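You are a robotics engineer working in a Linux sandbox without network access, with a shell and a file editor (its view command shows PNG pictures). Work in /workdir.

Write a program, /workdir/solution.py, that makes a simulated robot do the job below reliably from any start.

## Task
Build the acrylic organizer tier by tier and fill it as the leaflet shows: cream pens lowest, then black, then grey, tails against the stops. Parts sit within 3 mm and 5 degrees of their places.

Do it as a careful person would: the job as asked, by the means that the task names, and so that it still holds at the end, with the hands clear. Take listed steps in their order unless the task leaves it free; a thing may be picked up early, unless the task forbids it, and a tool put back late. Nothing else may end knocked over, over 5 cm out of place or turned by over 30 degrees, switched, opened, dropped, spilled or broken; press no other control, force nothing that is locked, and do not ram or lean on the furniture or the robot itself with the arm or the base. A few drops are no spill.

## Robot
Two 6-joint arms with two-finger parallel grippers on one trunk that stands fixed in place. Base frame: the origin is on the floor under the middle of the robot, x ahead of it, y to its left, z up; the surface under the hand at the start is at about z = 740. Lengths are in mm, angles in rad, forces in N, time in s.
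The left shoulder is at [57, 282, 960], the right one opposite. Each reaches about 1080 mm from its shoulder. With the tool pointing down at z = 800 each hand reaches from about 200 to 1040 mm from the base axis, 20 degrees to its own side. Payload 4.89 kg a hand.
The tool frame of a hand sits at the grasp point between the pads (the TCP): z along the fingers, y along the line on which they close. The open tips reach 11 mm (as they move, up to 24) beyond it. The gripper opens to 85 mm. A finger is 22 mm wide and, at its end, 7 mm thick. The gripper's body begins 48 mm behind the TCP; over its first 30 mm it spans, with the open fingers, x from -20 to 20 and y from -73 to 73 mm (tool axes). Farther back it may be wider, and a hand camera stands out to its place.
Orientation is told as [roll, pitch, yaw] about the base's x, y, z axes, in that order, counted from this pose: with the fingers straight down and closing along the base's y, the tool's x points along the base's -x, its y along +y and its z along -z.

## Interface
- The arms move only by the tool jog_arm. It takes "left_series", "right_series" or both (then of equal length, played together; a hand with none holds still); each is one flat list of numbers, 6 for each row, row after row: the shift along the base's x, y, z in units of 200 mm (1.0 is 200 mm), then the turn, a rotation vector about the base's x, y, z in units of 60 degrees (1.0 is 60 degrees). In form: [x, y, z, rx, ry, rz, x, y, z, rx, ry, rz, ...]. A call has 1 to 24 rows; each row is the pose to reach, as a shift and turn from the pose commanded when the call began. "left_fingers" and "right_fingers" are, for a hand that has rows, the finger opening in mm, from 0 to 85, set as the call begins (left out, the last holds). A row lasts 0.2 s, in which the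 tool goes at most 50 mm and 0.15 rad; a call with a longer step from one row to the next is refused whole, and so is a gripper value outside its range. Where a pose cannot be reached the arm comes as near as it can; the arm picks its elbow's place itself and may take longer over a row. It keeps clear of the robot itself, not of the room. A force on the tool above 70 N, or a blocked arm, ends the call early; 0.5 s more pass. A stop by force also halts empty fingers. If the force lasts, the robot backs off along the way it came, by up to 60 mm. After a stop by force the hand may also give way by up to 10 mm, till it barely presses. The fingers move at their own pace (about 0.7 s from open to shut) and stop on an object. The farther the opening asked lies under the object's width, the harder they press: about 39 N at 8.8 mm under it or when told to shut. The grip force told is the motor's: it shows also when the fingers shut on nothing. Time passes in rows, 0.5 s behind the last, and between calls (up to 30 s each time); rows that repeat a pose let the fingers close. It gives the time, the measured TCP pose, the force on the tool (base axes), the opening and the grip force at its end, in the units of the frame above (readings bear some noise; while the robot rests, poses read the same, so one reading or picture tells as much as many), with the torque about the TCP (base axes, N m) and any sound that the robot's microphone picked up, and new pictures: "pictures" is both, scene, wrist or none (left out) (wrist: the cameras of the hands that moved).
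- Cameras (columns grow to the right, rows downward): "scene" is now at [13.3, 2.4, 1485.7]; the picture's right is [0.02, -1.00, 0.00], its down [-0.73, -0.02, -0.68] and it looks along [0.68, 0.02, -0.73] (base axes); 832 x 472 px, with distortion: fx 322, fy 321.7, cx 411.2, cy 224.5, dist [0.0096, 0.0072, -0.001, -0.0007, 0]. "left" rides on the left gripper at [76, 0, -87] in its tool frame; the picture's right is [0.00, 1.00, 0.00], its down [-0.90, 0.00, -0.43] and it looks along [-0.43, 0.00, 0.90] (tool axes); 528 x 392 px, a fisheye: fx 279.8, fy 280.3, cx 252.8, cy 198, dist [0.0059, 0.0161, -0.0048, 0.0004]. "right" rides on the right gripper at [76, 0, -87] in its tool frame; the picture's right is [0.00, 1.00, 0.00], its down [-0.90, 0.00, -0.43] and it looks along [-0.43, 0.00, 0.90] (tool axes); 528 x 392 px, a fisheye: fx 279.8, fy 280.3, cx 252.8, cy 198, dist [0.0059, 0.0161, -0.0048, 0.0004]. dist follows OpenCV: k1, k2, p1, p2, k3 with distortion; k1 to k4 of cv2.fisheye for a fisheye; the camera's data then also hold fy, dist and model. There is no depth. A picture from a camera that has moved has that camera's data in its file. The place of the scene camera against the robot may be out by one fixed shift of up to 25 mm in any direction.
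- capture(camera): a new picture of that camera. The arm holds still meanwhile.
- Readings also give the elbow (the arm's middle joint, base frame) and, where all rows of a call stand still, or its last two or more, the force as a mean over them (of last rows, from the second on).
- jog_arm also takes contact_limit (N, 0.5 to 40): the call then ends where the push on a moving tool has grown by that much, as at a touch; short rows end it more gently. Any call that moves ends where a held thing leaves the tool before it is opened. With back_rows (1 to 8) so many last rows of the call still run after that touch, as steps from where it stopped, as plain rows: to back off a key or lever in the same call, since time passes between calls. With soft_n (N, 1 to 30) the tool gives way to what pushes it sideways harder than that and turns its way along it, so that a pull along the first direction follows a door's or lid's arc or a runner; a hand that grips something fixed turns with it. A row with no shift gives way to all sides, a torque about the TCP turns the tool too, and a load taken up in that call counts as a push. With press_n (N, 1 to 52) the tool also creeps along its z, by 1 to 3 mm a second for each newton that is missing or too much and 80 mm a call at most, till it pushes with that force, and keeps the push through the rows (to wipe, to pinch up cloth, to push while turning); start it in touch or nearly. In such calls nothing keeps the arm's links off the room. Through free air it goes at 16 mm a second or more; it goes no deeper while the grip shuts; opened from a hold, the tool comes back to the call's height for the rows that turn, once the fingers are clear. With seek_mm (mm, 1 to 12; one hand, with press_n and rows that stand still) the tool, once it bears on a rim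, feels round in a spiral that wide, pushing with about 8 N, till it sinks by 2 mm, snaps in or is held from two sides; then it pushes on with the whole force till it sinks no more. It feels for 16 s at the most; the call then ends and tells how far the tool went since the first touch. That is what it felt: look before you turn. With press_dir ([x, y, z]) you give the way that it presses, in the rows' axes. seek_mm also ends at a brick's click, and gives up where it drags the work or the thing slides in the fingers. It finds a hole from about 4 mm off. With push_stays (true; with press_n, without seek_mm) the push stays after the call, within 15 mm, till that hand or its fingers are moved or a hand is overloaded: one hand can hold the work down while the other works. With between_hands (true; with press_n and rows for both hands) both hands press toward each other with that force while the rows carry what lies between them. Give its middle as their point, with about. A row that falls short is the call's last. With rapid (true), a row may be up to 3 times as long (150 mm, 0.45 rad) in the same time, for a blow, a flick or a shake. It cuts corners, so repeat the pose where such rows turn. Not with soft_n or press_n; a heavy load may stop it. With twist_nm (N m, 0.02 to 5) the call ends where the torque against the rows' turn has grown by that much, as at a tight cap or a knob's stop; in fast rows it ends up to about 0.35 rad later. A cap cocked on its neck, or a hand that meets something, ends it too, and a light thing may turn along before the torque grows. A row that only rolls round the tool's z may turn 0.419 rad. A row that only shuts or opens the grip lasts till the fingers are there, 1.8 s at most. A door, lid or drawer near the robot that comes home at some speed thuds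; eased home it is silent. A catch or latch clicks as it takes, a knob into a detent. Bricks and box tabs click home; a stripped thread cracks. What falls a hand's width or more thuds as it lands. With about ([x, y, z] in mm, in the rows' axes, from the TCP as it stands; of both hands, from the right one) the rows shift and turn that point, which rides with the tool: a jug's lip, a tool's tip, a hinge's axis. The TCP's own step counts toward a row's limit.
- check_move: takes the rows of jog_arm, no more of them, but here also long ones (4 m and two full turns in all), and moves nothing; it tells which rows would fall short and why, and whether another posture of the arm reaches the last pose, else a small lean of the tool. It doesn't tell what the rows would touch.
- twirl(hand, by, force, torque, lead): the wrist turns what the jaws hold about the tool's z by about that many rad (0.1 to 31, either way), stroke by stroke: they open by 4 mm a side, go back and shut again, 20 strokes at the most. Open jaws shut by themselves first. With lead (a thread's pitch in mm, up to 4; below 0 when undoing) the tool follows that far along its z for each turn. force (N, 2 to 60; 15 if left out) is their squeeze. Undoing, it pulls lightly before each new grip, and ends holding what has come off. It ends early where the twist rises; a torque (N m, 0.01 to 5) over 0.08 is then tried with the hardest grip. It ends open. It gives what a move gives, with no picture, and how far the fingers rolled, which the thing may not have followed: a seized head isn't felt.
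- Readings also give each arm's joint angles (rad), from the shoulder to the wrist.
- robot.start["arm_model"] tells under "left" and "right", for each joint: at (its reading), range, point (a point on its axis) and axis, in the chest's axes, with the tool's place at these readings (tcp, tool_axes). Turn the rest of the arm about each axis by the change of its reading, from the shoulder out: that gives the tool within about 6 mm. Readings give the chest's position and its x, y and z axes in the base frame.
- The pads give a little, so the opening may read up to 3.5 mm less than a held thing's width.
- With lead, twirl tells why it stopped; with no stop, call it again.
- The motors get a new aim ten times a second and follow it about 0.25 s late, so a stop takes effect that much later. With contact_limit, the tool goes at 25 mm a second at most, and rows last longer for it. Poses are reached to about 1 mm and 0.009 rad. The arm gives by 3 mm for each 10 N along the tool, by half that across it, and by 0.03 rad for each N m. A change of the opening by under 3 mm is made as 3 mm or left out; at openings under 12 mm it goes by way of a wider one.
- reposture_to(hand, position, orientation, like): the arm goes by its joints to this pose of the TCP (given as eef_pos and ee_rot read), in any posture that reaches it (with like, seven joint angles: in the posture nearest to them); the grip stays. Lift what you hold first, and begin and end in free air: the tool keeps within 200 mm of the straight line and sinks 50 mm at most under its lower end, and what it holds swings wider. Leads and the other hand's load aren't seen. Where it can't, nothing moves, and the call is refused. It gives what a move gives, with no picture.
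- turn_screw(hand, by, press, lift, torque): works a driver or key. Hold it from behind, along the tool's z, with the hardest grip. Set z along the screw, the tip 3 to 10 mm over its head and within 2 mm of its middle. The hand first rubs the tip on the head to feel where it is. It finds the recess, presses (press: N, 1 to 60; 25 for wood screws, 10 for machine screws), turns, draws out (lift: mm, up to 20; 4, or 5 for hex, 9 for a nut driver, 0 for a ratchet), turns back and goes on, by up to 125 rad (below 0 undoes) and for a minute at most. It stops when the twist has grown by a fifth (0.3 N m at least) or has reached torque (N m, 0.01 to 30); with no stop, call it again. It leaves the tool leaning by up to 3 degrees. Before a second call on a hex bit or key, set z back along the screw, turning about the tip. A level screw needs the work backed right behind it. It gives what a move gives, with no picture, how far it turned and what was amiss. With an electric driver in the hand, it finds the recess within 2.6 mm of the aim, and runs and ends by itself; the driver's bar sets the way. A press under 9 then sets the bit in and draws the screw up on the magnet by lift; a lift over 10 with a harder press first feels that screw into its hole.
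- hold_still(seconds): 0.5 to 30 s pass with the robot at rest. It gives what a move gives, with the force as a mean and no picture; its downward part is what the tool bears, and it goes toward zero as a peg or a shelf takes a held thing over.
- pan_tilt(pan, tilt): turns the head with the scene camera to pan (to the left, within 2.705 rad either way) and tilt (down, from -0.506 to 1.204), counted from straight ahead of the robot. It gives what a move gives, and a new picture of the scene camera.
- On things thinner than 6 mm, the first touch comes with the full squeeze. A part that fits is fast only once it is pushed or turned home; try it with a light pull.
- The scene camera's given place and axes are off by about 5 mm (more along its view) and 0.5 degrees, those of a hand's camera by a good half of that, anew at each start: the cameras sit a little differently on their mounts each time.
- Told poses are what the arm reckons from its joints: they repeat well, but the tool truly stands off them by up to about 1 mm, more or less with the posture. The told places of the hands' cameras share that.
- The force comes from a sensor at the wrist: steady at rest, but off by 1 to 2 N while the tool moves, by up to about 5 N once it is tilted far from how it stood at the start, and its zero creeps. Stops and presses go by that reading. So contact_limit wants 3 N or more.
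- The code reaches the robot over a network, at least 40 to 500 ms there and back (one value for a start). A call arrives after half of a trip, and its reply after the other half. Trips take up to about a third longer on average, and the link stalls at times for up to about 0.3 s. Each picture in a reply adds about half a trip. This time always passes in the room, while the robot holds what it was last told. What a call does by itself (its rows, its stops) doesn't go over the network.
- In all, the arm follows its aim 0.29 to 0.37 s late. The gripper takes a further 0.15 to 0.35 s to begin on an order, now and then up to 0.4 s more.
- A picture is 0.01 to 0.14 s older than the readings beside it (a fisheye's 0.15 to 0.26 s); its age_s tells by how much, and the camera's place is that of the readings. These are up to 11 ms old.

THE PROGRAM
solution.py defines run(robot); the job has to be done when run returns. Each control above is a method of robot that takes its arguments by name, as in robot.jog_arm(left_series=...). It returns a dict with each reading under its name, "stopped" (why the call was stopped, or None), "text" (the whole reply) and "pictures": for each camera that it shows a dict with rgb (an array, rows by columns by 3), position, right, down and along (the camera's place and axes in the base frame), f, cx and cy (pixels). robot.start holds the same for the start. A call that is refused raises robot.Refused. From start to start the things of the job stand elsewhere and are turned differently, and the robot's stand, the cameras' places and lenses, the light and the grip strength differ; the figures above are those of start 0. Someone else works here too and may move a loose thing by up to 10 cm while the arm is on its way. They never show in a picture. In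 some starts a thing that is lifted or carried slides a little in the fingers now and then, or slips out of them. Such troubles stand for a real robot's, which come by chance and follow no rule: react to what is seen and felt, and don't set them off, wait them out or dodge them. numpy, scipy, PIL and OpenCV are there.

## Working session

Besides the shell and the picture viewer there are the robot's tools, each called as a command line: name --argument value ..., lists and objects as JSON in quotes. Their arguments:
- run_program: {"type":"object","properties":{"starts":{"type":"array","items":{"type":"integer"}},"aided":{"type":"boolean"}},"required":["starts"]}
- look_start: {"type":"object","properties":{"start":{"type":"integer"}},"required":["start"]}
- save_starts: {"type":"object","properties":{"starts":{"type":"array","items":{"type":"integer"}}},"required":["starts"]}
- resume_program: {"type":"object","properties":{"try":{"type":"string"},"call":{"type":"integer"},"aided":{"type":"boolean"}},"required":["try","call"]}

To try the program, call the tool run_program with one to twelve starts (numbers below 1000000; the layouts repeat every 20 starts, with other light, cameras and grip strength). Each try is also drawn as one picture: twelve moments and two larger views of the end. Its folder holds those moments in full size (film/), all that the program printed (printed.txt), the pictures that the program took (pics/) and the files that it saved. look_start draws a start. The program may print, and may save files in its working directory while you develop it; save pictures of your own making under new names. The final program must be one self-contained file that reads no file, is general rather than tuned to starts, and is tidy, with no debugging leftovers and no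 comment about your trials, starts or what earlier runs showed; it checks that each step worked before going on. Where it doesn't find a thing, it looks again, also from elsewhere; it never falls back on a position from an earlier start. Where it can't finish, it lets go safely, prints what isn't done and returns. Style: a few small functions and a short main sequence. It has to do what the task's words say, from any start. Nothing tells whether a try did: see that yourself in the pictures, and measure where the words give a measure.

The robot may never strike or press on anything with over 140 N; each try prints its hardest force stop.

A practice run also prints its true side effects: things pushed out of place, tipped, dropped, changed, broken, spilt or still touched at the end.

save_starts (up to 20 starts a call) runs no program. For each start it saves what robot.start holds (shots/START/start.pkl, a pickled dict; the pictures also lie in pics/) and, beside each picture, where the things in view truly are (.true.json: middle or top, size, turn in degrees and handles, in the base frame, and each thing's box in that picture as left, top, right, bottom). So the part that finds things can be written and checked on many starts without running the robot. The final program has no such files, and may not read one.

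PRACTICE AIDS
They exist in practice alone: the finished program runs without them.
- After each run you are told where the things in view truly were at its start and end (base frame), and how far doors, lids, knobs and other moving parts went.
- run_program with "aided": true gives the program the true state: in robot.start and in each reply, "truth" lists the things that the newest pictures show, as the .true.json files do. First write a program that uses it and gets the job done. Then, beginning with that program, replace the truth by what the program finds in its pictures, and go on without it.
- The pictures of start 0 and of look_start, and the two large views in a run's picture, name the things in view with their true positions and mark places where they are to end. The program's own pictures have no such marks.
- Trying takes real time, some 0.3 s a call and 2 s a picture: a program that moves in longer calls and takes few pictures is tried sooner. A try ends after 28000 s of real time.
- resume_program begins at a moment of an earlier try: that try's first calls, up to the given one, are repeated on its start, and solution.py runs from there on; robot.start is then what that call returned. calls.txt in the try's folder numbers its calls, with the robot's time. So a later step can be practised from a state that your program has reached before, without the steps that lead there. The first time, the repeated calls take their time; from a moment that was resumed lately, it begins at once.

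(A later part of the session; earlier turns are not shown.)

```bash
cd /workdir && cat src/a_geometry.py src/b_*.py
```

```text
"""Builds the three-tier acrylic pen organizer and fills it as the leaflet shows.

Poses are 4x4 matrices, lengths mm, angles degrees. The parts are found and measured
by fitting their edges to the pictures of the hand cameras.
"""
from collections import Counter
from dataclasses import dataclass, replace
from itertools import product

import cv2
import numpy as np
from numpy.linalg import inv, norm
from scipy.spatial.transform import Rotation


# ---------------------------------------------------------------- geometry

def pose(x=0., y=0., z=0., yaw=0., pitch=0., roll=0.):
    T = np.eye(4)
    T[:3, :3] = Rotation.from_euler('xyz', [roll, pitch, yaw], degrees=True).as_matrix()
    T[:3, 3] = x, y, z
    return T


def from_vector(v):
    """The pose given by a shift and a rotation vector (rad)."""
    T = pose(*v[:3])
    T[:3, :3] = Rotation.from_rotvec(v[3:]).as_matrix()
    return T


def to_vector(T):
    return np.r_[T[:3, 3], Rotation.from_matrix(T[:3, :3]).as_rotvec()]


def apply(T, points):
    return points @ T[:3, :3].T + T[:3, 3]


def unit(v):
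    return v / (norm(v, axis=-1, keepdims=True) + 1e-9)


def wrap(angle):
    return (angle + 180) % 360 - 180


def yaw_of(T):
    return np.degrees(np.arctan2(-T[0, 1], T[1, 1]))


def tilt_of(T):
    return np.degrees(np.arccos(min(1, T[2, 2])))


def level(T):
    """T with its tilt taken out."""
    return pose(*T[:3, 3], yaw_of(T))


def raised(T, by):
    return pose(z=by) @ T


def backed(T, by):
    """The tool's pose T, drawn back along the fingers."""
    return T @ pose(z=-by)


def at_height(T, z):
    return raised(T, z - T[2, 3])


def apart(A, B):
    """Distance and angle between two poses."""
    v = to_vector(inv(A) @ B)
    return norm(v[:3]), np.degrees(norm(v[3:]))


def grid(*axes):
    return np.stack(np.meshgrid(*axes, indexing='ij'), -1).reshape(-1, len(axes)).astype(float)


SAME, HALF_TURN, DOWN = pose(), pose(yaw=180), pose(pitch=180)
X, Y, Z = np.eye(3)


# ---------------------------------------------------------------- the parts
# A part's origin is the middle of its underside (of a pen: of its axis); y points to
# the stop wall or the pen's tail. An edge sample holds its place, its direction, the
# normals of the two faces that meet there and, on the side of a rod, the rod's radius.

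TABLE, BOARD, TIER, PLATE = 740, 18, 42, 4
NOTCHES, SIDES = (-39, -13, 13, 39), (-70, 70)


def line(a, b, n1=0 * X, n2=0 * X, radius=0):
    length = norm(b - a)
    steps = np.linspace(1.5, length - 1.5, max(2, int(length / 2.5))) if length > 4 else []
    return [np.r_[a + unit(b - a) * s, unit(b - a), n1, n2, radius] for s in steps]


def rod(a, b, radius, rim):
    """A cylinder whose ends are rounded off by rim."""
    axis = unit(b - a)
    around = [np.cos(t) * X + np.sin(t) * np.cross(axis, X) for t in np.radians(range(0, 360, 20))]
    ends = [np.r_[end + n * (radius - rim), np.cross(n, axis), n, out, 0]
            for end, out in ((a, -axis), (b, axis)) for n in around]
    return line(a, b, radius=radius) + line(a, b, radius=-radius) + ends


def prism(outline, y0, y1):
    """An outline in x and z, drawn out along y."""
    a = np.array([(x, y0, z) for x, z in outline], float)
    b, depth = np.roll(a, -1, 0), (y1 - y0) * Y
    n = unit(np.cross(Y, b - a))
    return [sample for i in range(len(a)) for sample in line(a[i], b[i], n[i], -Y)
            + line(a[i] + depth, b[i] + depth, n[i], Y) + line(a[i], a[i] + depth, n[i], n[i - 1])]


def block(x, y0, y1, z0, z1):
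    return prism([(-x, z0), (x, z0), (x, z1), (-x, z1)], y0, y1)


def comb(y0, y1, z, floor):
    notch = [(9.5, 8), (6.5, 5), (6.5, 0), (-6.5, 0), (-6.5, 5), (-9.5, 8)]
    teeth = [(x + dx, z + floor + dz) for x in NOTCHES[::-1] for dx, dz in notch]
    return prism([(-52, z), (52, z), (52, z + floor + 8), *teeth, (-52, z + floor + 8)], y0, y1)


def pins(x, z0, z1):
    return [s for y in (-36, 36) for s in rod(np.array([x, y, z0]), np.array([x, y, z1]), 3, .3)]


def deck(x, y, z):
    """Edges and boxes of a plate that bears the two combs and the stop wall."""
    plate = [sample for sample in block(x, -y, y, 0, z) if sample[2] > z - .1]
    edges = plate + comb(-46.1, -34.1, z, 15) + comb(22.9, 28.9, z, 5.9) + block(52, 50, 56, z, z + 21.9)
    walls = (-46, -34, 15), (23, 29, 6), (50, 56, 22)
    return np.array(edges), [((-52, y0, z), (52, y1, z + height)) for y0, y1, height in walls]


def bar(height, extra=()):
    return np.array([*block(6, -52, 52, 0, height), *extra]), [((-6, -52, 0), (6, 52, height))]


@dataclass(eq=False)
class Shape:
    name: str
    edges: np.ndarray
    boxes: list = ()            # solid stuff, which hides what lies behind it
    top: tuple = ()             # half width, half length and height of the outline from above
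    grips: list = ()            # places for the TCP; the fingers close along their y
    spare: float = 3.5          # how far short of those places the fingers may stop
    width: float = 12           # what the fingers close on
    upright: np.ndarray = None  # of a bar that lies on its side: the bar's own frame

    @property
    def slim(self):
        return self.top[0] < 10

    def edges_at(self, T):
        directions = self.edges[:, 3:12].reshape(-1, 3, 3) @ T[:3, :3].T
        return np.c_[apply(T, self.edges[:, :3]), directions.reshape(-1, 9), self.edges[:, 12]]


def on_its_side(bar):
    """The shape of a riser or rail that has fallen over, its top toward x."""
    half = bar.top[2] / 2
    T = pose(-half, 0, 6, pitch=90)
    return Shape(f'fallen {bar.name}', bar.edges_at(T), [((-half, -52, 0), (half, 52, 12))], (half, 52, 12),
                 [pose(0, y, 25, 90) for y in (-21, 21)], 6, 2 * half, T)


BASE = Shape('base', *deck(83.6, 62.9, 17.3), (83.6, 62.9, 17.3))
REST = Shape('pen rest', *deck(79, 56, 3.1), (79, 56, 3.1), [pose(0, -40.1, 29.4)])
RISER = Shape('riser', *bar(37.5, pins(0, 37.5, 49)), (6, 52, 37.5), [pose(0, 0, 29, 90)], 20)
RAIL = Shape('rail', *bar(23.5), (6, 52, 23.5), [pose(0, 0, 29, 90)], 8.5)
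PEN = Shape('pen', np.array(rod(-68.8 * Y, 68.8 * Y, 5.9, .5)), [((-4, -69, -4), (4, 69, 4))],
            (6, 69, 0), [pose(0, 8, 18, 90)])
FALLEN = {shape: on_its_side(shape) for shape in (RISER, RAIL)}
```

```bash
cd /workdir && ls src && cat src/c_*.py
```

```text
a_geometry.py
b_parts.py
c_vision.py
d_hand.py
e_job.py
# ---------------------------------------------------------------- vision

def sample(image, uv):
    flat = uv.astype(np.float32).reshape(len(uv), -1, 2)
    return cv2.remap(image, flat, None, cv2.INTER_CUBIC).reshape(*uv.shape[:-1], -1)


def gradients(image):
    smooth = cv2.GaussianBlur(image.astype(np.float32), (0, 0), .6)
    return [cv2.Scharr(smooth, -1, *d) / 32 for d in ((1, 0), (0, 1))]


def tip_reach(gap):
    """How far the finger tips stand beyond the TCP at this opening."""
    return np.sqrt(57.15 ** 2 - (gap / 2 - 5) ** 2) - 32.75


def hand_boxes(gap):
    """The fingers, their links and the gripper's body, in the tool frame."""
    inner, tip = gap / 2, tip_reach(gap)
    finger = [((-12, inner - 1, tip - 40), (12, inner + 11, tip + 1)),
              ((-15, inner + 1, tip - 55), (15, inner + 32, tip - 37)),
              ((-20, inner, -85), (20, max(66, inner + 32), tip - 55))]
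    body = (-32, -38, -90), (32, 38, -64)
    return [body] + [np.sort(np.multiply(box, (1, side, 1)), 0) for box in finger for side in (1, -1)]


def camera_pose(picture):
    return np.r_[np.column_stack([picture[k] for k in ('right', 'down', 'along', 'position')]), [[0, 0, 0, 1]]]


class View:
    """A picture of a hand's camera."""

    def __init__(self, picture, hand):
        self.picture, self.hand, self.told = picture, hand, camera_pose(picture)
        self.image = picture['rgb'].astype(np.float32)
        self.gx, self.gy = gradients(self.image)
        self.grain = 1.5 + 1.5 * np.median(norm(self.gx, axis=2))
        self.glare = ((cv2.erode(self.image.mean(2), np.ones((5, 5))) - 228) / 15).clip(0, .85)
        self.tool = self.told @ inv(hand.bracket)
        self.free = np.pad(np.ones(np.subtract(self.image.shape[:2], 8), np.uint8), 4)
        for low, high in hand_boxes(hand.gap):
            corners = self.project(self.tool, grid(*np.linspace(low, high, 3).T))
            cv2.fillConvexPoly(self.free, cv2.convexHull(corners.astype(np.int32)), 0)

    @property
    def camera(self):
        return self.told @ self.hand.correction

    def pixels(self, q):
        """Where the fisheye shows points that are given in its own frame."""
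        p, r = self.picture, norm(q[..., :2], axis=-1) + 1e-9
        angle = np.arctan2(r, q[..., 2])
        scale = angle * np.polyval([*p['dist'][::-1], 1], np.minimum(angle, 1.3) ** 2) / r
        return q[..., :2] * scale[..., None] * [p['f'], p['fy']] + [p['cx'], p['cy']]

    def project(self, T, points):
        return self.pixels(apply(inv(self.camera) @ T, points))

    def shows(self, uv):
        u, v = np.moveaxis(np.clip(uv, 0, np.subtract(self.free.shape[::-1], 1)).astype(int), -1, 0)
        return self.free[v, u] > 0

    def colours(self, T, points):
        """The colours at these points of a part; nan where the picture doesn't show them."""
        uv = self.project(T, points)
        return np.where(self.shows(uv)[..., None], sample(self.image, uv).clip(1), np.nan)

    def outline(self, shape, T, hiding):
        """The edge points of a part that can be seen, their pixels and their normals there."""
        p, d, n1, n2, radius = np.split(shape.edges, [3, 6, 9, 12], 1)
        eye = self.camera[:3, 3]
        sight = unit(apply(inv(T), eye) - p)
        p = p + unit(np.cross(d, sight)) * radius
        uv = self.project(T, p)
        along = self.project(T, p + .5 * d) - uv
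        seen = (np.maximum((sight * n1).sum(1), (sight * n2).sum(1)) > .1) | (radius[:, 0] != 0)
        seen &= self.shows(uv) & (norm(along, axis=1) > .1) & ~hidden(eye, apply(T, p), [(shape, T), *hiding])
        return p[seen], uv[seen], unit(along[seen])[:, ::-1] * [1, -1], abs(d[seen, 1]) > .98

    def contrast(self, uv, normal):
        """Squared colour gradient across and along lines with these normals."""
        gx, gy, nx, ny = sample(self.gx, uv), sample(self.gy, uv), normal[..., :1], normal[..., 1:]
        return ((gx * nx + gy * ny) ** 2).sum(-1), ((gy * nx - gx * ny) ** 2).sum(-1)

    def match(self, shape, T, span, hiding=()):
        """For each edge point, the picture's edge within span pixels: place, normal and weight."""
        p, uv, normal, _ = self.outline(shape, T, hiding)
        if not len(p):
            return self, p, uv, normal, np.zeros(0)
        steps = np.arange(-span, span + .01, .25)
        across, along = self.contrast(uv[:, None] + steps[:, None] * normal[:, None], normal[:, None])
        left, middle, right = across[:, :-2], across[:, 1:-1], across[:, 2:]
        peak = (middle - along[:, 1:-1]).clip(0) * (middle > left) * (middle >= right)
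        best = np.arange(len(p)), (peak ** .25 * np.exp(-.5 * (steps[1:-1] / span) ** 2)).argmax(1)
        fine = (left - right)[best] / np.minimum((left - 2 * middle + right)[best], -1e-6)
        shift = steps[best[1] + 1] + .125 * fine.clip(-1, 1)
        return self, p, uv + normal * shift[:, None], normal, peak[best] / (peak[best] + 2 * self.grain ** 2)

    def score(self, shape, T, hiding=()):
        """About 0 where the picture has none of the part's edges, toward 1 where it has all.

        Where the picture is burnt out, a missing edge tells little.
        """
        p, uv, normal, lengthwise = self.outline(shape, T, hiding)
        if len(p) < 12:
            return 0.
        across, along = self.contrast(uv, normal)
        agree = (across - along) / (across + along + self.grain ** 2)
        telling = 1 - sample(self.glare, uv)[:, 0]
        means = [agree[k] @ telling[k] / (telling[k].sum() + 2) for k in (lengthwise, ~lengthwise)]
        return float(np.sqrt(np.maximum(means, 0).prod()))


def hidden(eye, points, parts):
    behind = np.zeros(len(points), bool)
    for shape, T in parts:
        origin = apply(inv(T), eye)
        ray = apply(inv(T), points) - origin + 1e-9
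        for low, high in shape.boxes:
            a, b = (np.add(low, .4) - origin) / ray, (np.subtract(high, .4) - origin) / ray
            enter, leave = np.minimum(a, b).max(1), np.maximum(a, b).min(1)
            behind |= (enter < leave) & (enter < .99) & (leave > 0)
    return behind


def solve(matches, T, prior, spread, tolerance, calibrate=False):
    """Moves T (and, to calibrate, the camera on its mount) so that the matched edges meet."""
    hand, count = matches[0][0].hand, 12 if calibrate else 6
    stiffness = np.r_[spread[:3], np.radians(spread[3:]), 6, 6, 6, .015, .015, .015] ** -2.
    for _ in range(3):
        H = np.diag(stiffness)
        rhs = -stiffness * np.r_[to_vector(inv(prior) @ T), to_vector(hand.correction)]
        for view, p, uv, normal, weight in matches:
            C = inv(view.camera) @ T
            q = apply(C, p)
            at = view.pixels(q)
            slope = np.stack([((view.pixels(q + e / 100) - at) * normal).sum(1) * 100 for e in (X, Y, Z)], 1)
            error, local = ((uv - at) * normal).sum(1), slope @ C[:3, :3]
            J = np.c_[local, np.cross(p, local), -slope, -np.cross(q, slope)]
            weight = weight / (1 + (error / tolerance) ** 2) ** 2
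            H, rhs = H + (J.T * weight) @ J, rhs + J.T @ (weight * error)
        step = np.linalg.solve(H[:count, :count], rhs[:count])
        T = T @ from_vector(step[:6])
        if calibrate:
            hand.correction = hand.correction @ from_vector(step[6:])
    return T


FLAT, ANYHOW = (9, 9, .05, .02, .02, 5), (30, 30, 30, 25, 25, 15)
NARROW, MEDIUM, WIDE = (3, 2, 1.5), (5, 3, 2, 1.5), (10, 7, 5, 3, 2, 1.5)
SLOPES = 0, -8, 8


def fit(views, shape, prior, spread=FLAT, hiding=(), spans=MEDIUM):
    """The pose near the prior that suits the views best; spread tells how far off the prior may be."""
    T = prior
    for span in spans:
        T = solve([view.match(shape, T, span, hiding) for view in views], T, prior, spread, max(.45, span / 3))
    return T


def hue(colours):
    """How pink or green the colours are: the trays are, the parts are not."""
    return abs(colours @ (1, -2, 1)) / (colours.sum(-1) + 60)


def edge_map(view, z, middle, axis):
    """The view laid flat at height z; for each place the doubled direction of its edge, and its hue."""
    uv = view.project(pose(*middle, z), grid(axis, axis, [0])).reshape(len(axis), len(axis), 2)
    flat = sample(view.image, uv).clip(0)
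    gx, gy = gradients(flat)
    turn = ((gy + 1j * gx) ** 2).sum(2) / ((gx ** 2 + gy ** 2).sum(2) + view.grain ** 2)
    features = np.dstack([turn.real, turn.imag, np.minimum(hue(flat) / .08, 1)]) * view.shows(uv)[..., None]
    return cv2.GaussianBlur(features.astype(np.float32), (0, 0), .7)


def template(shape, yaw, step):
    """What the edge map holds around the top of a part that is turned to yaw."""
    half_x, half_y, _ = shape.top
    along, across = np.arange(-half_y, half_y, .5), np.arange(-half_x, half_x, .25)
    sides, ends = grid((-half_x, half_x), along, [0]), grid(across, (-half_y, half_y), [0])
    inside = grid((-3, 0, 3), along, [0])
    around = np.r_[sides + 3 * X * np.sign(sides), ends + 3 * Y * np.sign(ends)]
    edge, tint = pose(yaw=2 * yaw)[:3, 0] / len(around), .5 * shape.slim * Z
    margin = int(np.hypot(half_x + 3, half_y + 3) / step) + 2
    weights = np.zeros((2 * margin + 1, 2 * margin + 1, 3), np.float32)
    for points, weight in ((sides, edge), (ends, -edge), (inside, -tint / len(inside)), (around, tint / len(around))):
        i, j, _ = np.rint(apply(pose(yaw=yaw), points) / step + margin).astype(int).T
        np.add.at(weights, (i, j), weight)
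    return weights


def rectangles(view, shape, z, count):
    """Poses at which the view has an outline like the top of a part that stands at z."""
    height = view.camera[2, 3] - z - shape.top[2]
    step = max(1 if shape.slim else 2, height / 220)
    middle = view.camera[:2, 3] + view.camera[:2, 2] * height * .6
    axis = np.arange(-1.15 * height - 60, 1.15 * height + 60, step)
    features = edge_map(view, z + shape.top[2], middle, axis)
    best, best_yaw = np.zeros((2, len(axis), len(axis)))
    for yaw in np.arange(0, 180, 2.5):
        weights = template(shape, yaw, step)
        padded = cv2.copyMakeBorder(features, *[len(weights) // 2] * 4, cv2.BORDER_CONSTANT)
        response = cv2.matchTemplate(padded, weights, cv2.TM_CCORR)
        best, best_yaw = np.maximum(best, response), np.where(response > best, yaw, best_yaw)
    peaks = np.argwhere((best == cv2.dilate(best, np.ones((7, 7)))) & (best > .22))
    peaks = sorted(map(tuple, peaks), key=lambda k: -best[k])
    return [pose(*(middle + axis[list(k)]), z, best_yaw[k]) for k in peaks[:count]]


# Brightness of a pen's cap, its silver ring, its barrel and its second ring.
PEN_BANDS = {'cream': (45, 125, 195, 40), 'black': (45, 135, 45, 215), 'grey': (60, 115, 122, 220)}


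def read_pen(view, T):
    """How much the bands at T are like a pen's that has its cap toward -y, and which pen it is, if any."""
    y = np.arange(-66, 66, .5)
    facing = unit(apply(inv(T), view.camera[:3, 3]) * (1, 0, 1))
    rim = 6 * unit(facing + np.outer((-.6, -.3, 0, .3, .6), np.cross(Y, facing)))
    colours = np.percentile(view.colours(T, np.outer(y, Y)[:, None] + rim), 30, 1)
    light, rings = colours.mean(1), abs(y + 20) < 15
    if np.isnan(light[abs(y + 20) < 20]).any() or np.isnan(light).mean() > .3:
        return 0, None
    blur = 2.8 * norm(view.camera[:3, 3] - T[:3, 3]) / view.picture['f']
    bands = np.array([np.select([y < -25, y < -23, abs(y + 16) < .8], [cap, silver, ring], barrel)
                      for cap, silver, barrel, ring in PEN_BANDS.values()], np.float32)
    bands = cv2.GaussianBlur(bands, (0, 0), blur, sigmaY=.01)[:, rings]
    shifted = np.array([np.roll(light, shift)[rings] for shift in range(-8, 9)])
    likeness = (unit(shifted - shifted.mean(1, keepdims=True)) @ unit(bands - bands.mean(1, keepdims=True)).T).max(0)
    colour, cap = list(PEN_BANDS)[likeness.argmax()], np.median(colours[abs(y + 35) < 5], 0)
    brighter = np.median(light[abs(y + 6) < 5]) / cap.mean()
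    tinted = np.nanmax(np.convolve(hue(colours), np.ones(20) / 20, 'valid'))
    is_pen = ({'cream': brighter > 1.9, 'black': brighter < 1.55, 'grey': brighter > 1.35}[colour]
              and likeness.max() > (.75 if colour == 'black' else .86) and np.ptp(light[rings]) > 40
              and tinted < .065 and cap.mean() < 150 and np.ptp(cap) < .22 * (cap.max() + 30))
    return likeness.max(), colour if is_pen else None


def recognise(view, shape, finish, T):
    """T (of a pen: turned so that y points to the tail) if what is there has the part's colours, else None."""
    if shape is PEN:
        (_, colour), T = max(((read_pen(view, P), P) for P in (T, T @ HALF_TURN)), key=lambda r: r[0][0])
        return T if colour == finish else None
    half_x, half_y, top = shape.top
    along = np.linspace(-.9, .9, 15) * half_y
    face = view.colours(T, grid(np.linspace(-.6, .6, 5) * half_x, along, [top]))
    if np.isnan(face).mean() > .25:
        return None
    red, green, blue = face = np.nanmedian(face, 0)
    suits = green > 1.12 * blue and red > .97 * green if finish == 'wood' else red < 1.4 * blue
    if shape in (RISER, FALLEN[RISER]):
        riser = T if shape is RISER else T @ shape.upright
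        suits &= all((view.colours(riser, grid((-1.5, 0, 1.5), (y - 1.5, y, y + 1.5), (40, 44, 48))).mean(1)
                      < .75 * face.mean()).any() for y in (-36, 36))
    return T if suits and face.mean() > 95 else None


def distinct(view, shape, finish, fits, least):
    """Those of the fitted poses that show such a part, each part once and the clearest first."""
    found, kept = [recognise(view, shape, finish, T) for T in fits], []
    for clearness, T in sorted(((view.score(shape, T), T) for T in found if T is not None), key=lambda f: -f[0]):
        overlaps = any((abs(apply(inv(other), T[:3, 3]))[:2] < np.add(shape.top[:2], 5)).all() for other in kept)
        if clearness > least and not overlaps:
            kept.append(T)
    return kept


def sightings(view, shape, finish, z):
    """The parts of this shape and finish that stand at about height z."""
    slopes = SLOPES if shape is PEN and z > TABLE + 25 else (0,)
    turns = [pose(roll=slope) for slope in slopes] if shape.slim else (SAME, HALF_TURN)
    guesses = [T @ turn for T in rectangles(view, shape, z, 60 if shape.slim else 10) for turn in turns]
    return distinct(view, shape, finish, [fit([view], shape, T, spans=NARROW) for T in guesses], .28)


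def askew(view, shape, finish, may_lie):
    """The parts of this shape and finish that lie at any height and slope, as after a fall."""
    slopes = [pose(pitch=pitch, roll=roll) for pitch, roll in ((0, 0), (25, 0), (-25, 0), (0, 25), (0, -25))]
    layers = [[T for T in rectangles(view, shape, TABLE + rise, 20) if may_lie(shape, T)] for rise in (4, 35, 70, 105)]
    places = [T @ turn for layer in layers for T in layer[:6] for turn in (SAME, HALF_TURN)]
    fits = [fit([view], shape, T @ slope, ANYHOW, spans=WIDE) for T in places for slope in slopes]
    return distinct(view, shape, finish, [T for T in fits if may_lie(shape, T)], .42 if shape is REST else .65)


def refit(view, shape, T):
    """The best fit near T for a part whose slope is in doubt."""
    starts = (T, ANYHOW), (level(T), ANYHOW), (level(T), (9, 9, 15, .1, .1, 5))
    return max((fit([view], shape, *start, spans=WIDE) for start in starts), key=lambda P: view.score(shape, P))


def unevenness(view, T):
    """How spotty the face at T looks; a hole shows as a spot."""
    light = view.colours(T, grid((-3, 0, 3), np.arange(-4.5, 5), [0])).mean(1)
    return light.reshape(3, -1).std(1).mean() / light.mean()


def clearest(view, shape, finish, z):
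    """The clearest such part at any height near z, as a camera that is off on its mount needs it; or None."""
    found = [fit([view], shape, T, (9, 9, 9, 2, 2, 5))
             for rise in range(-12, 13, 6) for T in sightings(view, shape, finish, z + rise)[:1]]
    return max((T for T in found if view.score(shape, T) > .35), key=lambda T: view.score(shape, T), default=None)


def triangulate(views, shape, T):
    """The pose of a part that the first view shows at T, its height and slope taken from all views."""
    ray = T[:3, 3] - views[0].camera[:3, 3]
    slopes = [level(T) @ pose(roll=slope) for slope in SLOPES] + [T] * int(shape is not PEN and tilt_of(T) > 1)
    spread, leaning = ((9, 9, 6, 6, .01, 5), 0) if shape is PEN else ((9, 9, 6, 3, 1, 5), .01)
    fits = [fit(views, shape, pose(*ray * rise / ray[2]) @ P, spread) for rise in (0, -5, -10, 5, 11) for P in slopes]
    return max(fits, key=lambda P: score(views, shape, P) - .006 * abs(P - T)[2, 3] - leaning * min(tilt_of(P), 4))


def score(views, shape, T, hiding=()):
    return np.mean([view.score(shape, T, hiding) for view in views])
```

```bash
cd /workdir && cat src/d_*.py; cat mk.sh dbg.py ed.py smoke.py
```

```text
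# ---------------------------------------------------------------- the arms

PLAY = 8                        # how much wider than a part the fingers open
IN_PADS = (1, 0, 1, 0, 1, 0)    # the ways in which a part can sit differently between the pads


class Hand:
    """One arm with its gripper and camera."""

    def __init__(self, robot, side):
        self.robot, self.side = robot, side
        self.shoulder = np.add(robot.start['arm_model'][side]['point'][0], robot.start['chest position'])
        self.sign = np.sign(self.shoulder[1])
        self.home = pose(480, self.shoulder[1], 1000) @ DOWN
        self.offer = pose(500, 150 * self.sign, 950, roll=-45 * self.sign) @ pose(yaw=-90 * self.sign)
        self.read(robot.start)
        self.aim = self.at
        self.bracket = inv(self.at) @ camera_pose(robot.start['pictures'][side])
        self.correction, self.looks = SAME, 1

    def read(self, reply):
        roll, pitch, yaw = np.degrees(reply[f'{self.side}_ee_rot'])
        self.at = pose(*reply[f'{self.side}_eef_pos'], yaw, pitch, roll) @ DOWN
        self.gap = reply[f'{self.side}_finger_gap']

    def posture(self, T):
        """The arm's heading, the wrist's turn and the reach that is left, with the tool at T."""
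        wrist = T[:3, 3] - 242 * T[:3, 2] - self.shoulder
        heading = np.arctan2(wrist[1], wrist[0]) + self.sign * np.arcsin(134 / max(134, norm(wrist[:2])))
        across = np.cos(heading) * Y - np.sin(heading) * X
        link = wrist - across * (wrist @ across) - 100 * unit(np.cross(T[:3, 2], across))
        return *np.degrees([heading, np.arctan2(-across @ T[:3, 0], across @ T[:3, 1])]), 812 - norm(link)

    def ease(self, T):
        """How far the pose is from the arm's limits; below zero it is beyond them."""
        _, turn, reach = self.posture(T)
        return min(reach, 3 * (173 - abs(turn)))

    def reachable(self, T):
        """T, or a pose near it that is within the arm's limits."""
        while self.posture(T)[2] < 5:
            T = pose(*5 * unit(self.shoulder[:2] - T[:2, 3])) @ T
        turn = self.posture(T)[1]
        return T @ pose(yaw=turn - np.clip(turn, -172, 172))

    def path(self, goal, step):
        """Poses on the straight way to the goal; the wrist turns the way that it has room for."""
        ends = []
        for T in (self.aim, goal):
            yaw = sum(self.posture(T)[:2])
            ends.append(np.r_[T[:3, 3], yaw, to_vector(pose(yaw=-yaw) @ T @ DOWN)[3:]])
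        change = ends[1] - ends[0]
        count = int(max(norm(change[:3]) / step, (np.radians(abs(change[3])) + norm(change[4:])) / .135)) + 1
        return [pose(*v[:4]) @ from_vector(np.r_[0, 0, 0, v[4:]]) @ DOWN for v in np.linspace(*ends, count + 1)[1:]]

    def move(self, goal, step=35, fingers=None, wait=1, **options):
        """Goes straight to the goal; tells whether it got there."""
        path = self.path(goal, step) + [goal] * wait
        if fingers is not None:
            options[f'{self.side}_fingers'] = float(fingers)
        for first in range(0, len(path), 22):
            start, part = self.aim, path[first:first + 22]
            rows = [np.r_[(T - start)[:3, 3] / 200, to_vector(T @ inv(start))[3:] * 3 / np.pi] for T in part]
            reply = self.robot.jog_arm(**{f'{self.side}_series': np.ravel(rows).tolist()}, **options)
            self.read(reply)
            if reply['stopped'] or 'out of reach' in reply['text']:
                self.aim = self.at
                return False
            self.aim = part[-1]
        return True

    def seize(self, shape, T, grasp):
        """Feels its way to the grasp and shuts on the part at T; gives the part's pose in the tool frame.

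        If the fingers don't get far enough or don't close on the part's width, the hand backs off and gives None.
        """
        self.move(backed(grasp, 36), wait=0)
        short = 0 if self.move(grasp, 5, contact_limit=6) else apart(self.at, grasp)[0]
        if short < shape.spare:
            self.move(backed(self.aim, 1.5 * (short > 0)), fingers=0, wait=0)
        if abs(self.gap - shape.width) > 2.5:
            return self.release(shape.width)
        return from_vector(to_vector(inv(self.look().tool) @ grasp) * IN_PADS) @ inv(grasp) @ T

    def release(self, width):
        self.move(self.aim, fingers=min(85, max(self.gap, width) + PLAY - 1), wait=2)
        self.move(self.reachable(backed(self.aim, 45)), 10, wait=0)

    def park(self):
        for T in (at_height(self.aim, max(self.aim[2, 3], self.home[2, 3])), self.home):
            if max(apart(self.aim, T)) > 3:
                self.move(self.reachable(T))

    def look(self):
        """Takes a picture; the camera's place in it also tells the tool's pose more finely than the readings do."""
        picture = self.robot.capture(camera=self.side)['pictures'][self.side]
        self.looks += 1
        difference = to_vector(inv(self.at @ self.bracket) @ camera_pose(picture))
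        self.bracket = self.bracket @ from_vector(difference / self.looks)
        view = View(picture, self)
        self.aim = self.aim @ from_vector(to_vector(inv(self.aim) @ view.tool) / 2)
        return view


#!/bin/sh
cd /workdir
if [ "$1" = final ]; then cat src/[a-z]_*.py > solution.py; else cat src/[a-z]_*.py dbg.py $1 > solution.py; fi
python3 -c "import ast;ast.parse(open('solution.py').read())" && wc -l solution.py


# ======================= debug wrapper =======================
import pickle as _pk, time as _tm, functools as _ft, traceback as _tb
_LOG=open('log.txt','w'); _S={'n':0,'clock':0,'views':[],'known':{},'t0':_tm.time(),'on':False,'stops':0,'truth':None}
def fmt(T): return None if T is None else ' '.join('%.1f'%x for x in np.r_[T[:3,3], Rotation.from_matrix(T[:3,:3]).as_euler('xyz',degrees=True)])
def log(*a): print('%4d %5.0f'%(_S['n'],_S['clock']),*a,file=_LOG,flush=True)
class _Robot:
    def __init__(s,r): s.r=r; s.start=r.start; s.Refused=r.Refused; s.watch(r.start.get('truth')); _S['on']=True
    def watch(s,truth):
        for t in truth or []:
            k=_S['known'].setdefault(t['name'],[])
            if not any(norm(np.subtract(t['centre'],c))<3.5 for c in k):
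                k.append(t['centre'])
                if _S['on']: log('      TRUTH',t['name'],t['centre'],t['yaw'],t['tilt'])
    def __getattr__(s,name):
        def call(**kw):
            rep=getattr(s.r,name)(**kw); _S['n']+=1; _S['clock']=rep.get('clock',_S['clock'])
            if name=='capture': s.watch(rep.get('truth')); _S['truth']=rep.get('truth')
            side='left' if 'left_series' in kw else 'right'
            if name=='jog_arm': _S['F']=rep.get(side+'_ft_force')
            if rep.get('stopped'): _S['stops']+=1
            if rep.get('stopped') and (_S['stops']<3 or 'as much as was asked' not in rep['stopped']): log('   STOP','touch' if 'as much as was asked' in rep['stopped'] else '!!!'+rep['stopped'][:140],rep.get(side+'_eef_pos'),rep.get(side+'_finger_gap'),rep.get(side+'_ft_force'))
            if 'out of reach' in rep.get('text',''): log('   NOTE reach',rep['text'][:200].replace('\n',' '))
            for k in rep:
                if 'out of reach' in k or 'sound' in k or 'heard' in k: log('   NOTE',k,rep[k])
            return rep
        return call
def _wrap(cls,name,after):
    f=getattr(cls,name)
    def g(self,*a,**k):
        r=f(self,*a,**k)
        try: after(self,r,*a,**k)
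        except Exception: log('DBGERR',_tb.format_exc()[-300:])
        return r
    setattr(cls,name,g)
def _look(h,v):
    _S['last']=v; v.id=len(_S['views']); _S['views'].append(dict(side=h.side,gap=h.gap,correction=h.correction,bracket=h.bracket,call=_S['n'],told=v.told,truth=_S['truth'])); _pk.dump(_S['views'],open('views.pkl','wb'))
_wrap(Hand,'look',_look)
_wrap(Job,'find_base',lambda j,r:log('BASE',fmt(j.base)))
_wrap(Job,'calibrate',lambda j,r,h:log('CALIB',h.side,fmt(j.base),'|',fmt(h.correction)))
def _sv(j,r,turn=0):
    d,*p=j.top_tier(); log('  survey',turn,j.hand.side[0],'v',[v.id for v in j.views],fmt(j.base),[round(v.score(d.shape,j.base@d.place,j.standing(p)),2) for v in j.views])
_wrap(Job,'survey',_sv)
def _sr(j,r,step):
    if r and step is not j.built[-1]: return
    shape=step.shape; place,others=j.base@step.place,j.standing(j.top_tier(),but=step)
    T=max([fit(j.views,shape,place@pose(y=y),(4,4,3,2,.01 if shape is PEN else 2,3),others,sp) for sp in (NARROW,MEDIUM) for y in ((0,-4,-8) if shape is PEN else (0,))],key=lambda P:score(j.views,shape,P,others))
    log('  sits' if r else '  !!!SITS NOT',j.steps.index(step),step.shape.name,fmt(inv(place)@T),[round(v.score(step.shape,T,others),2) for v in j.views])
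_wrap(Job,'sits_right',_sr)
_wrap(Job,'loose_parts',lambda j,r,v,step:log('  loose v',v.id,j.hand.side[0],[(int(T[0,3]),int(T[1,3]),int(T[2,3]),round(v.score(s,T),2)) for s,T in r]))
_wrap(Job,'stray_parts',lambda j,r,v,step:log('  stray v',v.id,j.hand.side[0],[(s.name,*np.rint(T[:3,3]).astype(int).tolist(),round(tilt_of(T)),round(v.score(s,T),2)) for s,T in r]))
_wrap(Job,'hand_over',lambda j,r,b,g:log('  hand_over' if r is not None else '  !!!HAND OVER FAILED',[(fmt(h.at),h.gap) for h in j.hands],fmt(j.load and j.load.held)))
_un=unevenness
def unevenness(v,T):
    r=_un(v,T); log('  uneven v',v.id,round(r,3),fmt(T)); return r
_tri=triangulate
def triangulate(views,shape,T):
    P=_tri(views,shape,T); log('  tri v',[v.id for v in views],fmt(P),[round(v.score(shape,P),2) for v in views]); return P
_wrap(Job,'inspect',lambda j,r,shape,f,g,goals:r is None and log('  !!!REJECT',fmt(g)))
_wrap(Job,'pick',lambda j,r,shape,T,G:log('  pick' if j.load else '  !!!PICK FAILED',j.hand.side[0],j.hand.gap,fmt(j.load and j.load.held)))
def _bm(j,r):
    view=_S['last']
    W=view.tool@j.load.held
    tr=[t for t in _S['truth'] or [] if norm(np.subtract(t['centre'],W[:3,3]))<35 and t['centre'][2]>W[2,3]-14]
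    log('  inhand v',view.id,'px 0 true',[(np.round(apply(inv(W),np.array(t['centre'],float)),1).tolist(),t['tilt']) for t in tr])
    d,*p=j.top_tier(); T,h=j.base@d.place,j.standing(p)+[(j.load.shape,W)]; log('  hover' if not r else '  !!!BASE MOVED',len(view.outline(d.shape,T,h)[0]),round(view.score(d.shape,fit([view],d.shape,T,FLAT,h,(3,2,1.5)),h),2),j.load.shape.name)
_wrap(Job,'base_has_moved',_bm)
_wrap(Job,'seat',lambda j,r,step,turn:log('  seat' if r else '  !!!SEAT FAILED',fmt(inv(j.base@step.place@turn)@j.hand.at@j.load.held),j.hand.gap,'F',np.round(j.base[:3,:3].T@_S['F'],1),'stops',_S['stops']))
_wrap(Job,'slide',lambda j,r:log('  slide',r,'z',j.hand.at[2,3]))
_wrap(Job,'set_down',lambda j,r,T:log('  set_down',fmt(T)))
_wrap(Job,'free_spot',lambda j,r,v,sh,T:log('  free_spot v',v.id,fmt(r)))
_inst=Job.install
def _install(j,step):
    _S['stops']=0; log('STEP',j.steps.index(step),step.finish,step.shape.name,'real %d'%(_tm.time()-_S['t0'])); return _inst(j,step)
Job.install=_install
_print=print
def print(*a,**k):
    if k: return _print(*a,**k)
    log('PRINT',*a); _S['p']=_S.get('p',0)+1
    if _S['p']<3: _print(*a)
def _final(robot):
    tr=robot.capture(camera='scene').get('truth')
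    if not tr: return
    b=[t for t in tr if t['name']=='organizer base'][0]; B=pose(*b['centre'][:2],740,b['yaw']); o=[]
    for t in tr:
        q=apply(inv(B),np.array(t['centre'],float)); o.append((round(q[2]),t['name'].split()[-1 if 'acr' in t['name'] else 0][:4],round(q[0],1),round(q[1],1),round(wrap(t['yaw']-b['yaw'])),t['tilt']))
    log('FINAL',' '.join('%s(%.1f,%.1f,%d;%d,%d)'%(n,x,y,z,a,t) for z,n,x,y,a,t in sorted(o)))
_run=run
def run(robot):
    try: _run(_Robot(robot))
    except Exception: log(_tb.format_exc()); _print('CRASH see log')
    try: _final(robot)
    except Exception: log('DBGERR',_tb.format_exc()[-300:])
    log('END real %d'%(_tm.time()-_S['t0']))
def sub(f,a,b,n=1):
    f={'a':'src/a_geometry.py','b':'src/b_parts.py','c':'src/c_vision.py','d':'src/d_hand.py','e':'src/e_job.py'}.get(f,f)
    s=open(f).read(); assert s.count(a)==n,(f,a,s.count(a))
    open(f,'w').write(s.replace(a,b))
def between(f,a,b,new):
    f={'a':'src/a_geometry.py','b':'src/b_parts.py','c':'src/c_vision.py','d':'src/d_hand.py','e':'src/e_job.py'}.get(f,f)
    s=open(f).read(); assert s.count(a)==1,(f,a,s.count(a)); i=s.index(a); j=s.index(b,i+1) if b else len(s)
    open(f,'w').write(s[:i]+new+s[j:])
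from o2 import *
v=mkview('shots/6/pics/000_left.png')
print('base',fmt(clearest(v,BASE,'wood',TABLE)))
for sh,f,z in ((RAIL,'wood',744),(RISER,'acrylic',744),(REST,'acrylic',744),(PEN,'black',756)):
    t=time.time(); print(sh.name,[(int(T[0,3]),int(T[1,3]),round(v.score(sh,T),2)) for T in sightings(v,sh,f,z)],round(time.time()-t,1))
import ast,builtins
tree=ast.parse(src); names={n.id for n in ast.walk(tree) if isinstance(n,ast.Name) and isinstance(n.ctx,ast.Load)}
defined={n.id for n in ast.walk(tree) if isinstance(n,ast.Name) and not isinstance(n.ctx,ast.Load)}|{a.arg for n in ast.walk(tree) if isinstance(n,ast.arguments) for a in n.args+n.kwonlyargs+[x for x in (n.vararg,n.kwarg) if x]}|{n.name for n in ast.walk(tree) if isinstance(n,(ast.FunctionDef,ast.ClassDef,ast.ExceptHandler))}
print('undefined',names-defined-set(dir(builtins))-{'np','cv2','inv','norm','Rotation','dataclass','replace','Counter'},'unused',{n.name for n in ast.walk(tree) if isinstance(n,ast.FunctionDef)}-names-{n.attr for n in ast.walk(tree) if isinstance(n,ast.Attribute)})
at={n.attr for n in ast.walk(tree) if isinstance(n,ast.Attribute) and isinstance(n.value,ast.Name) and n.value.id in('self','job','hand','view','load')}
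st={n.attr for n in ast.walk(tree) if isinstance(n,ast.Attribute) and isinstance(n.ctx,ast.Store)}
print('attrs?',at-st-defined)
```

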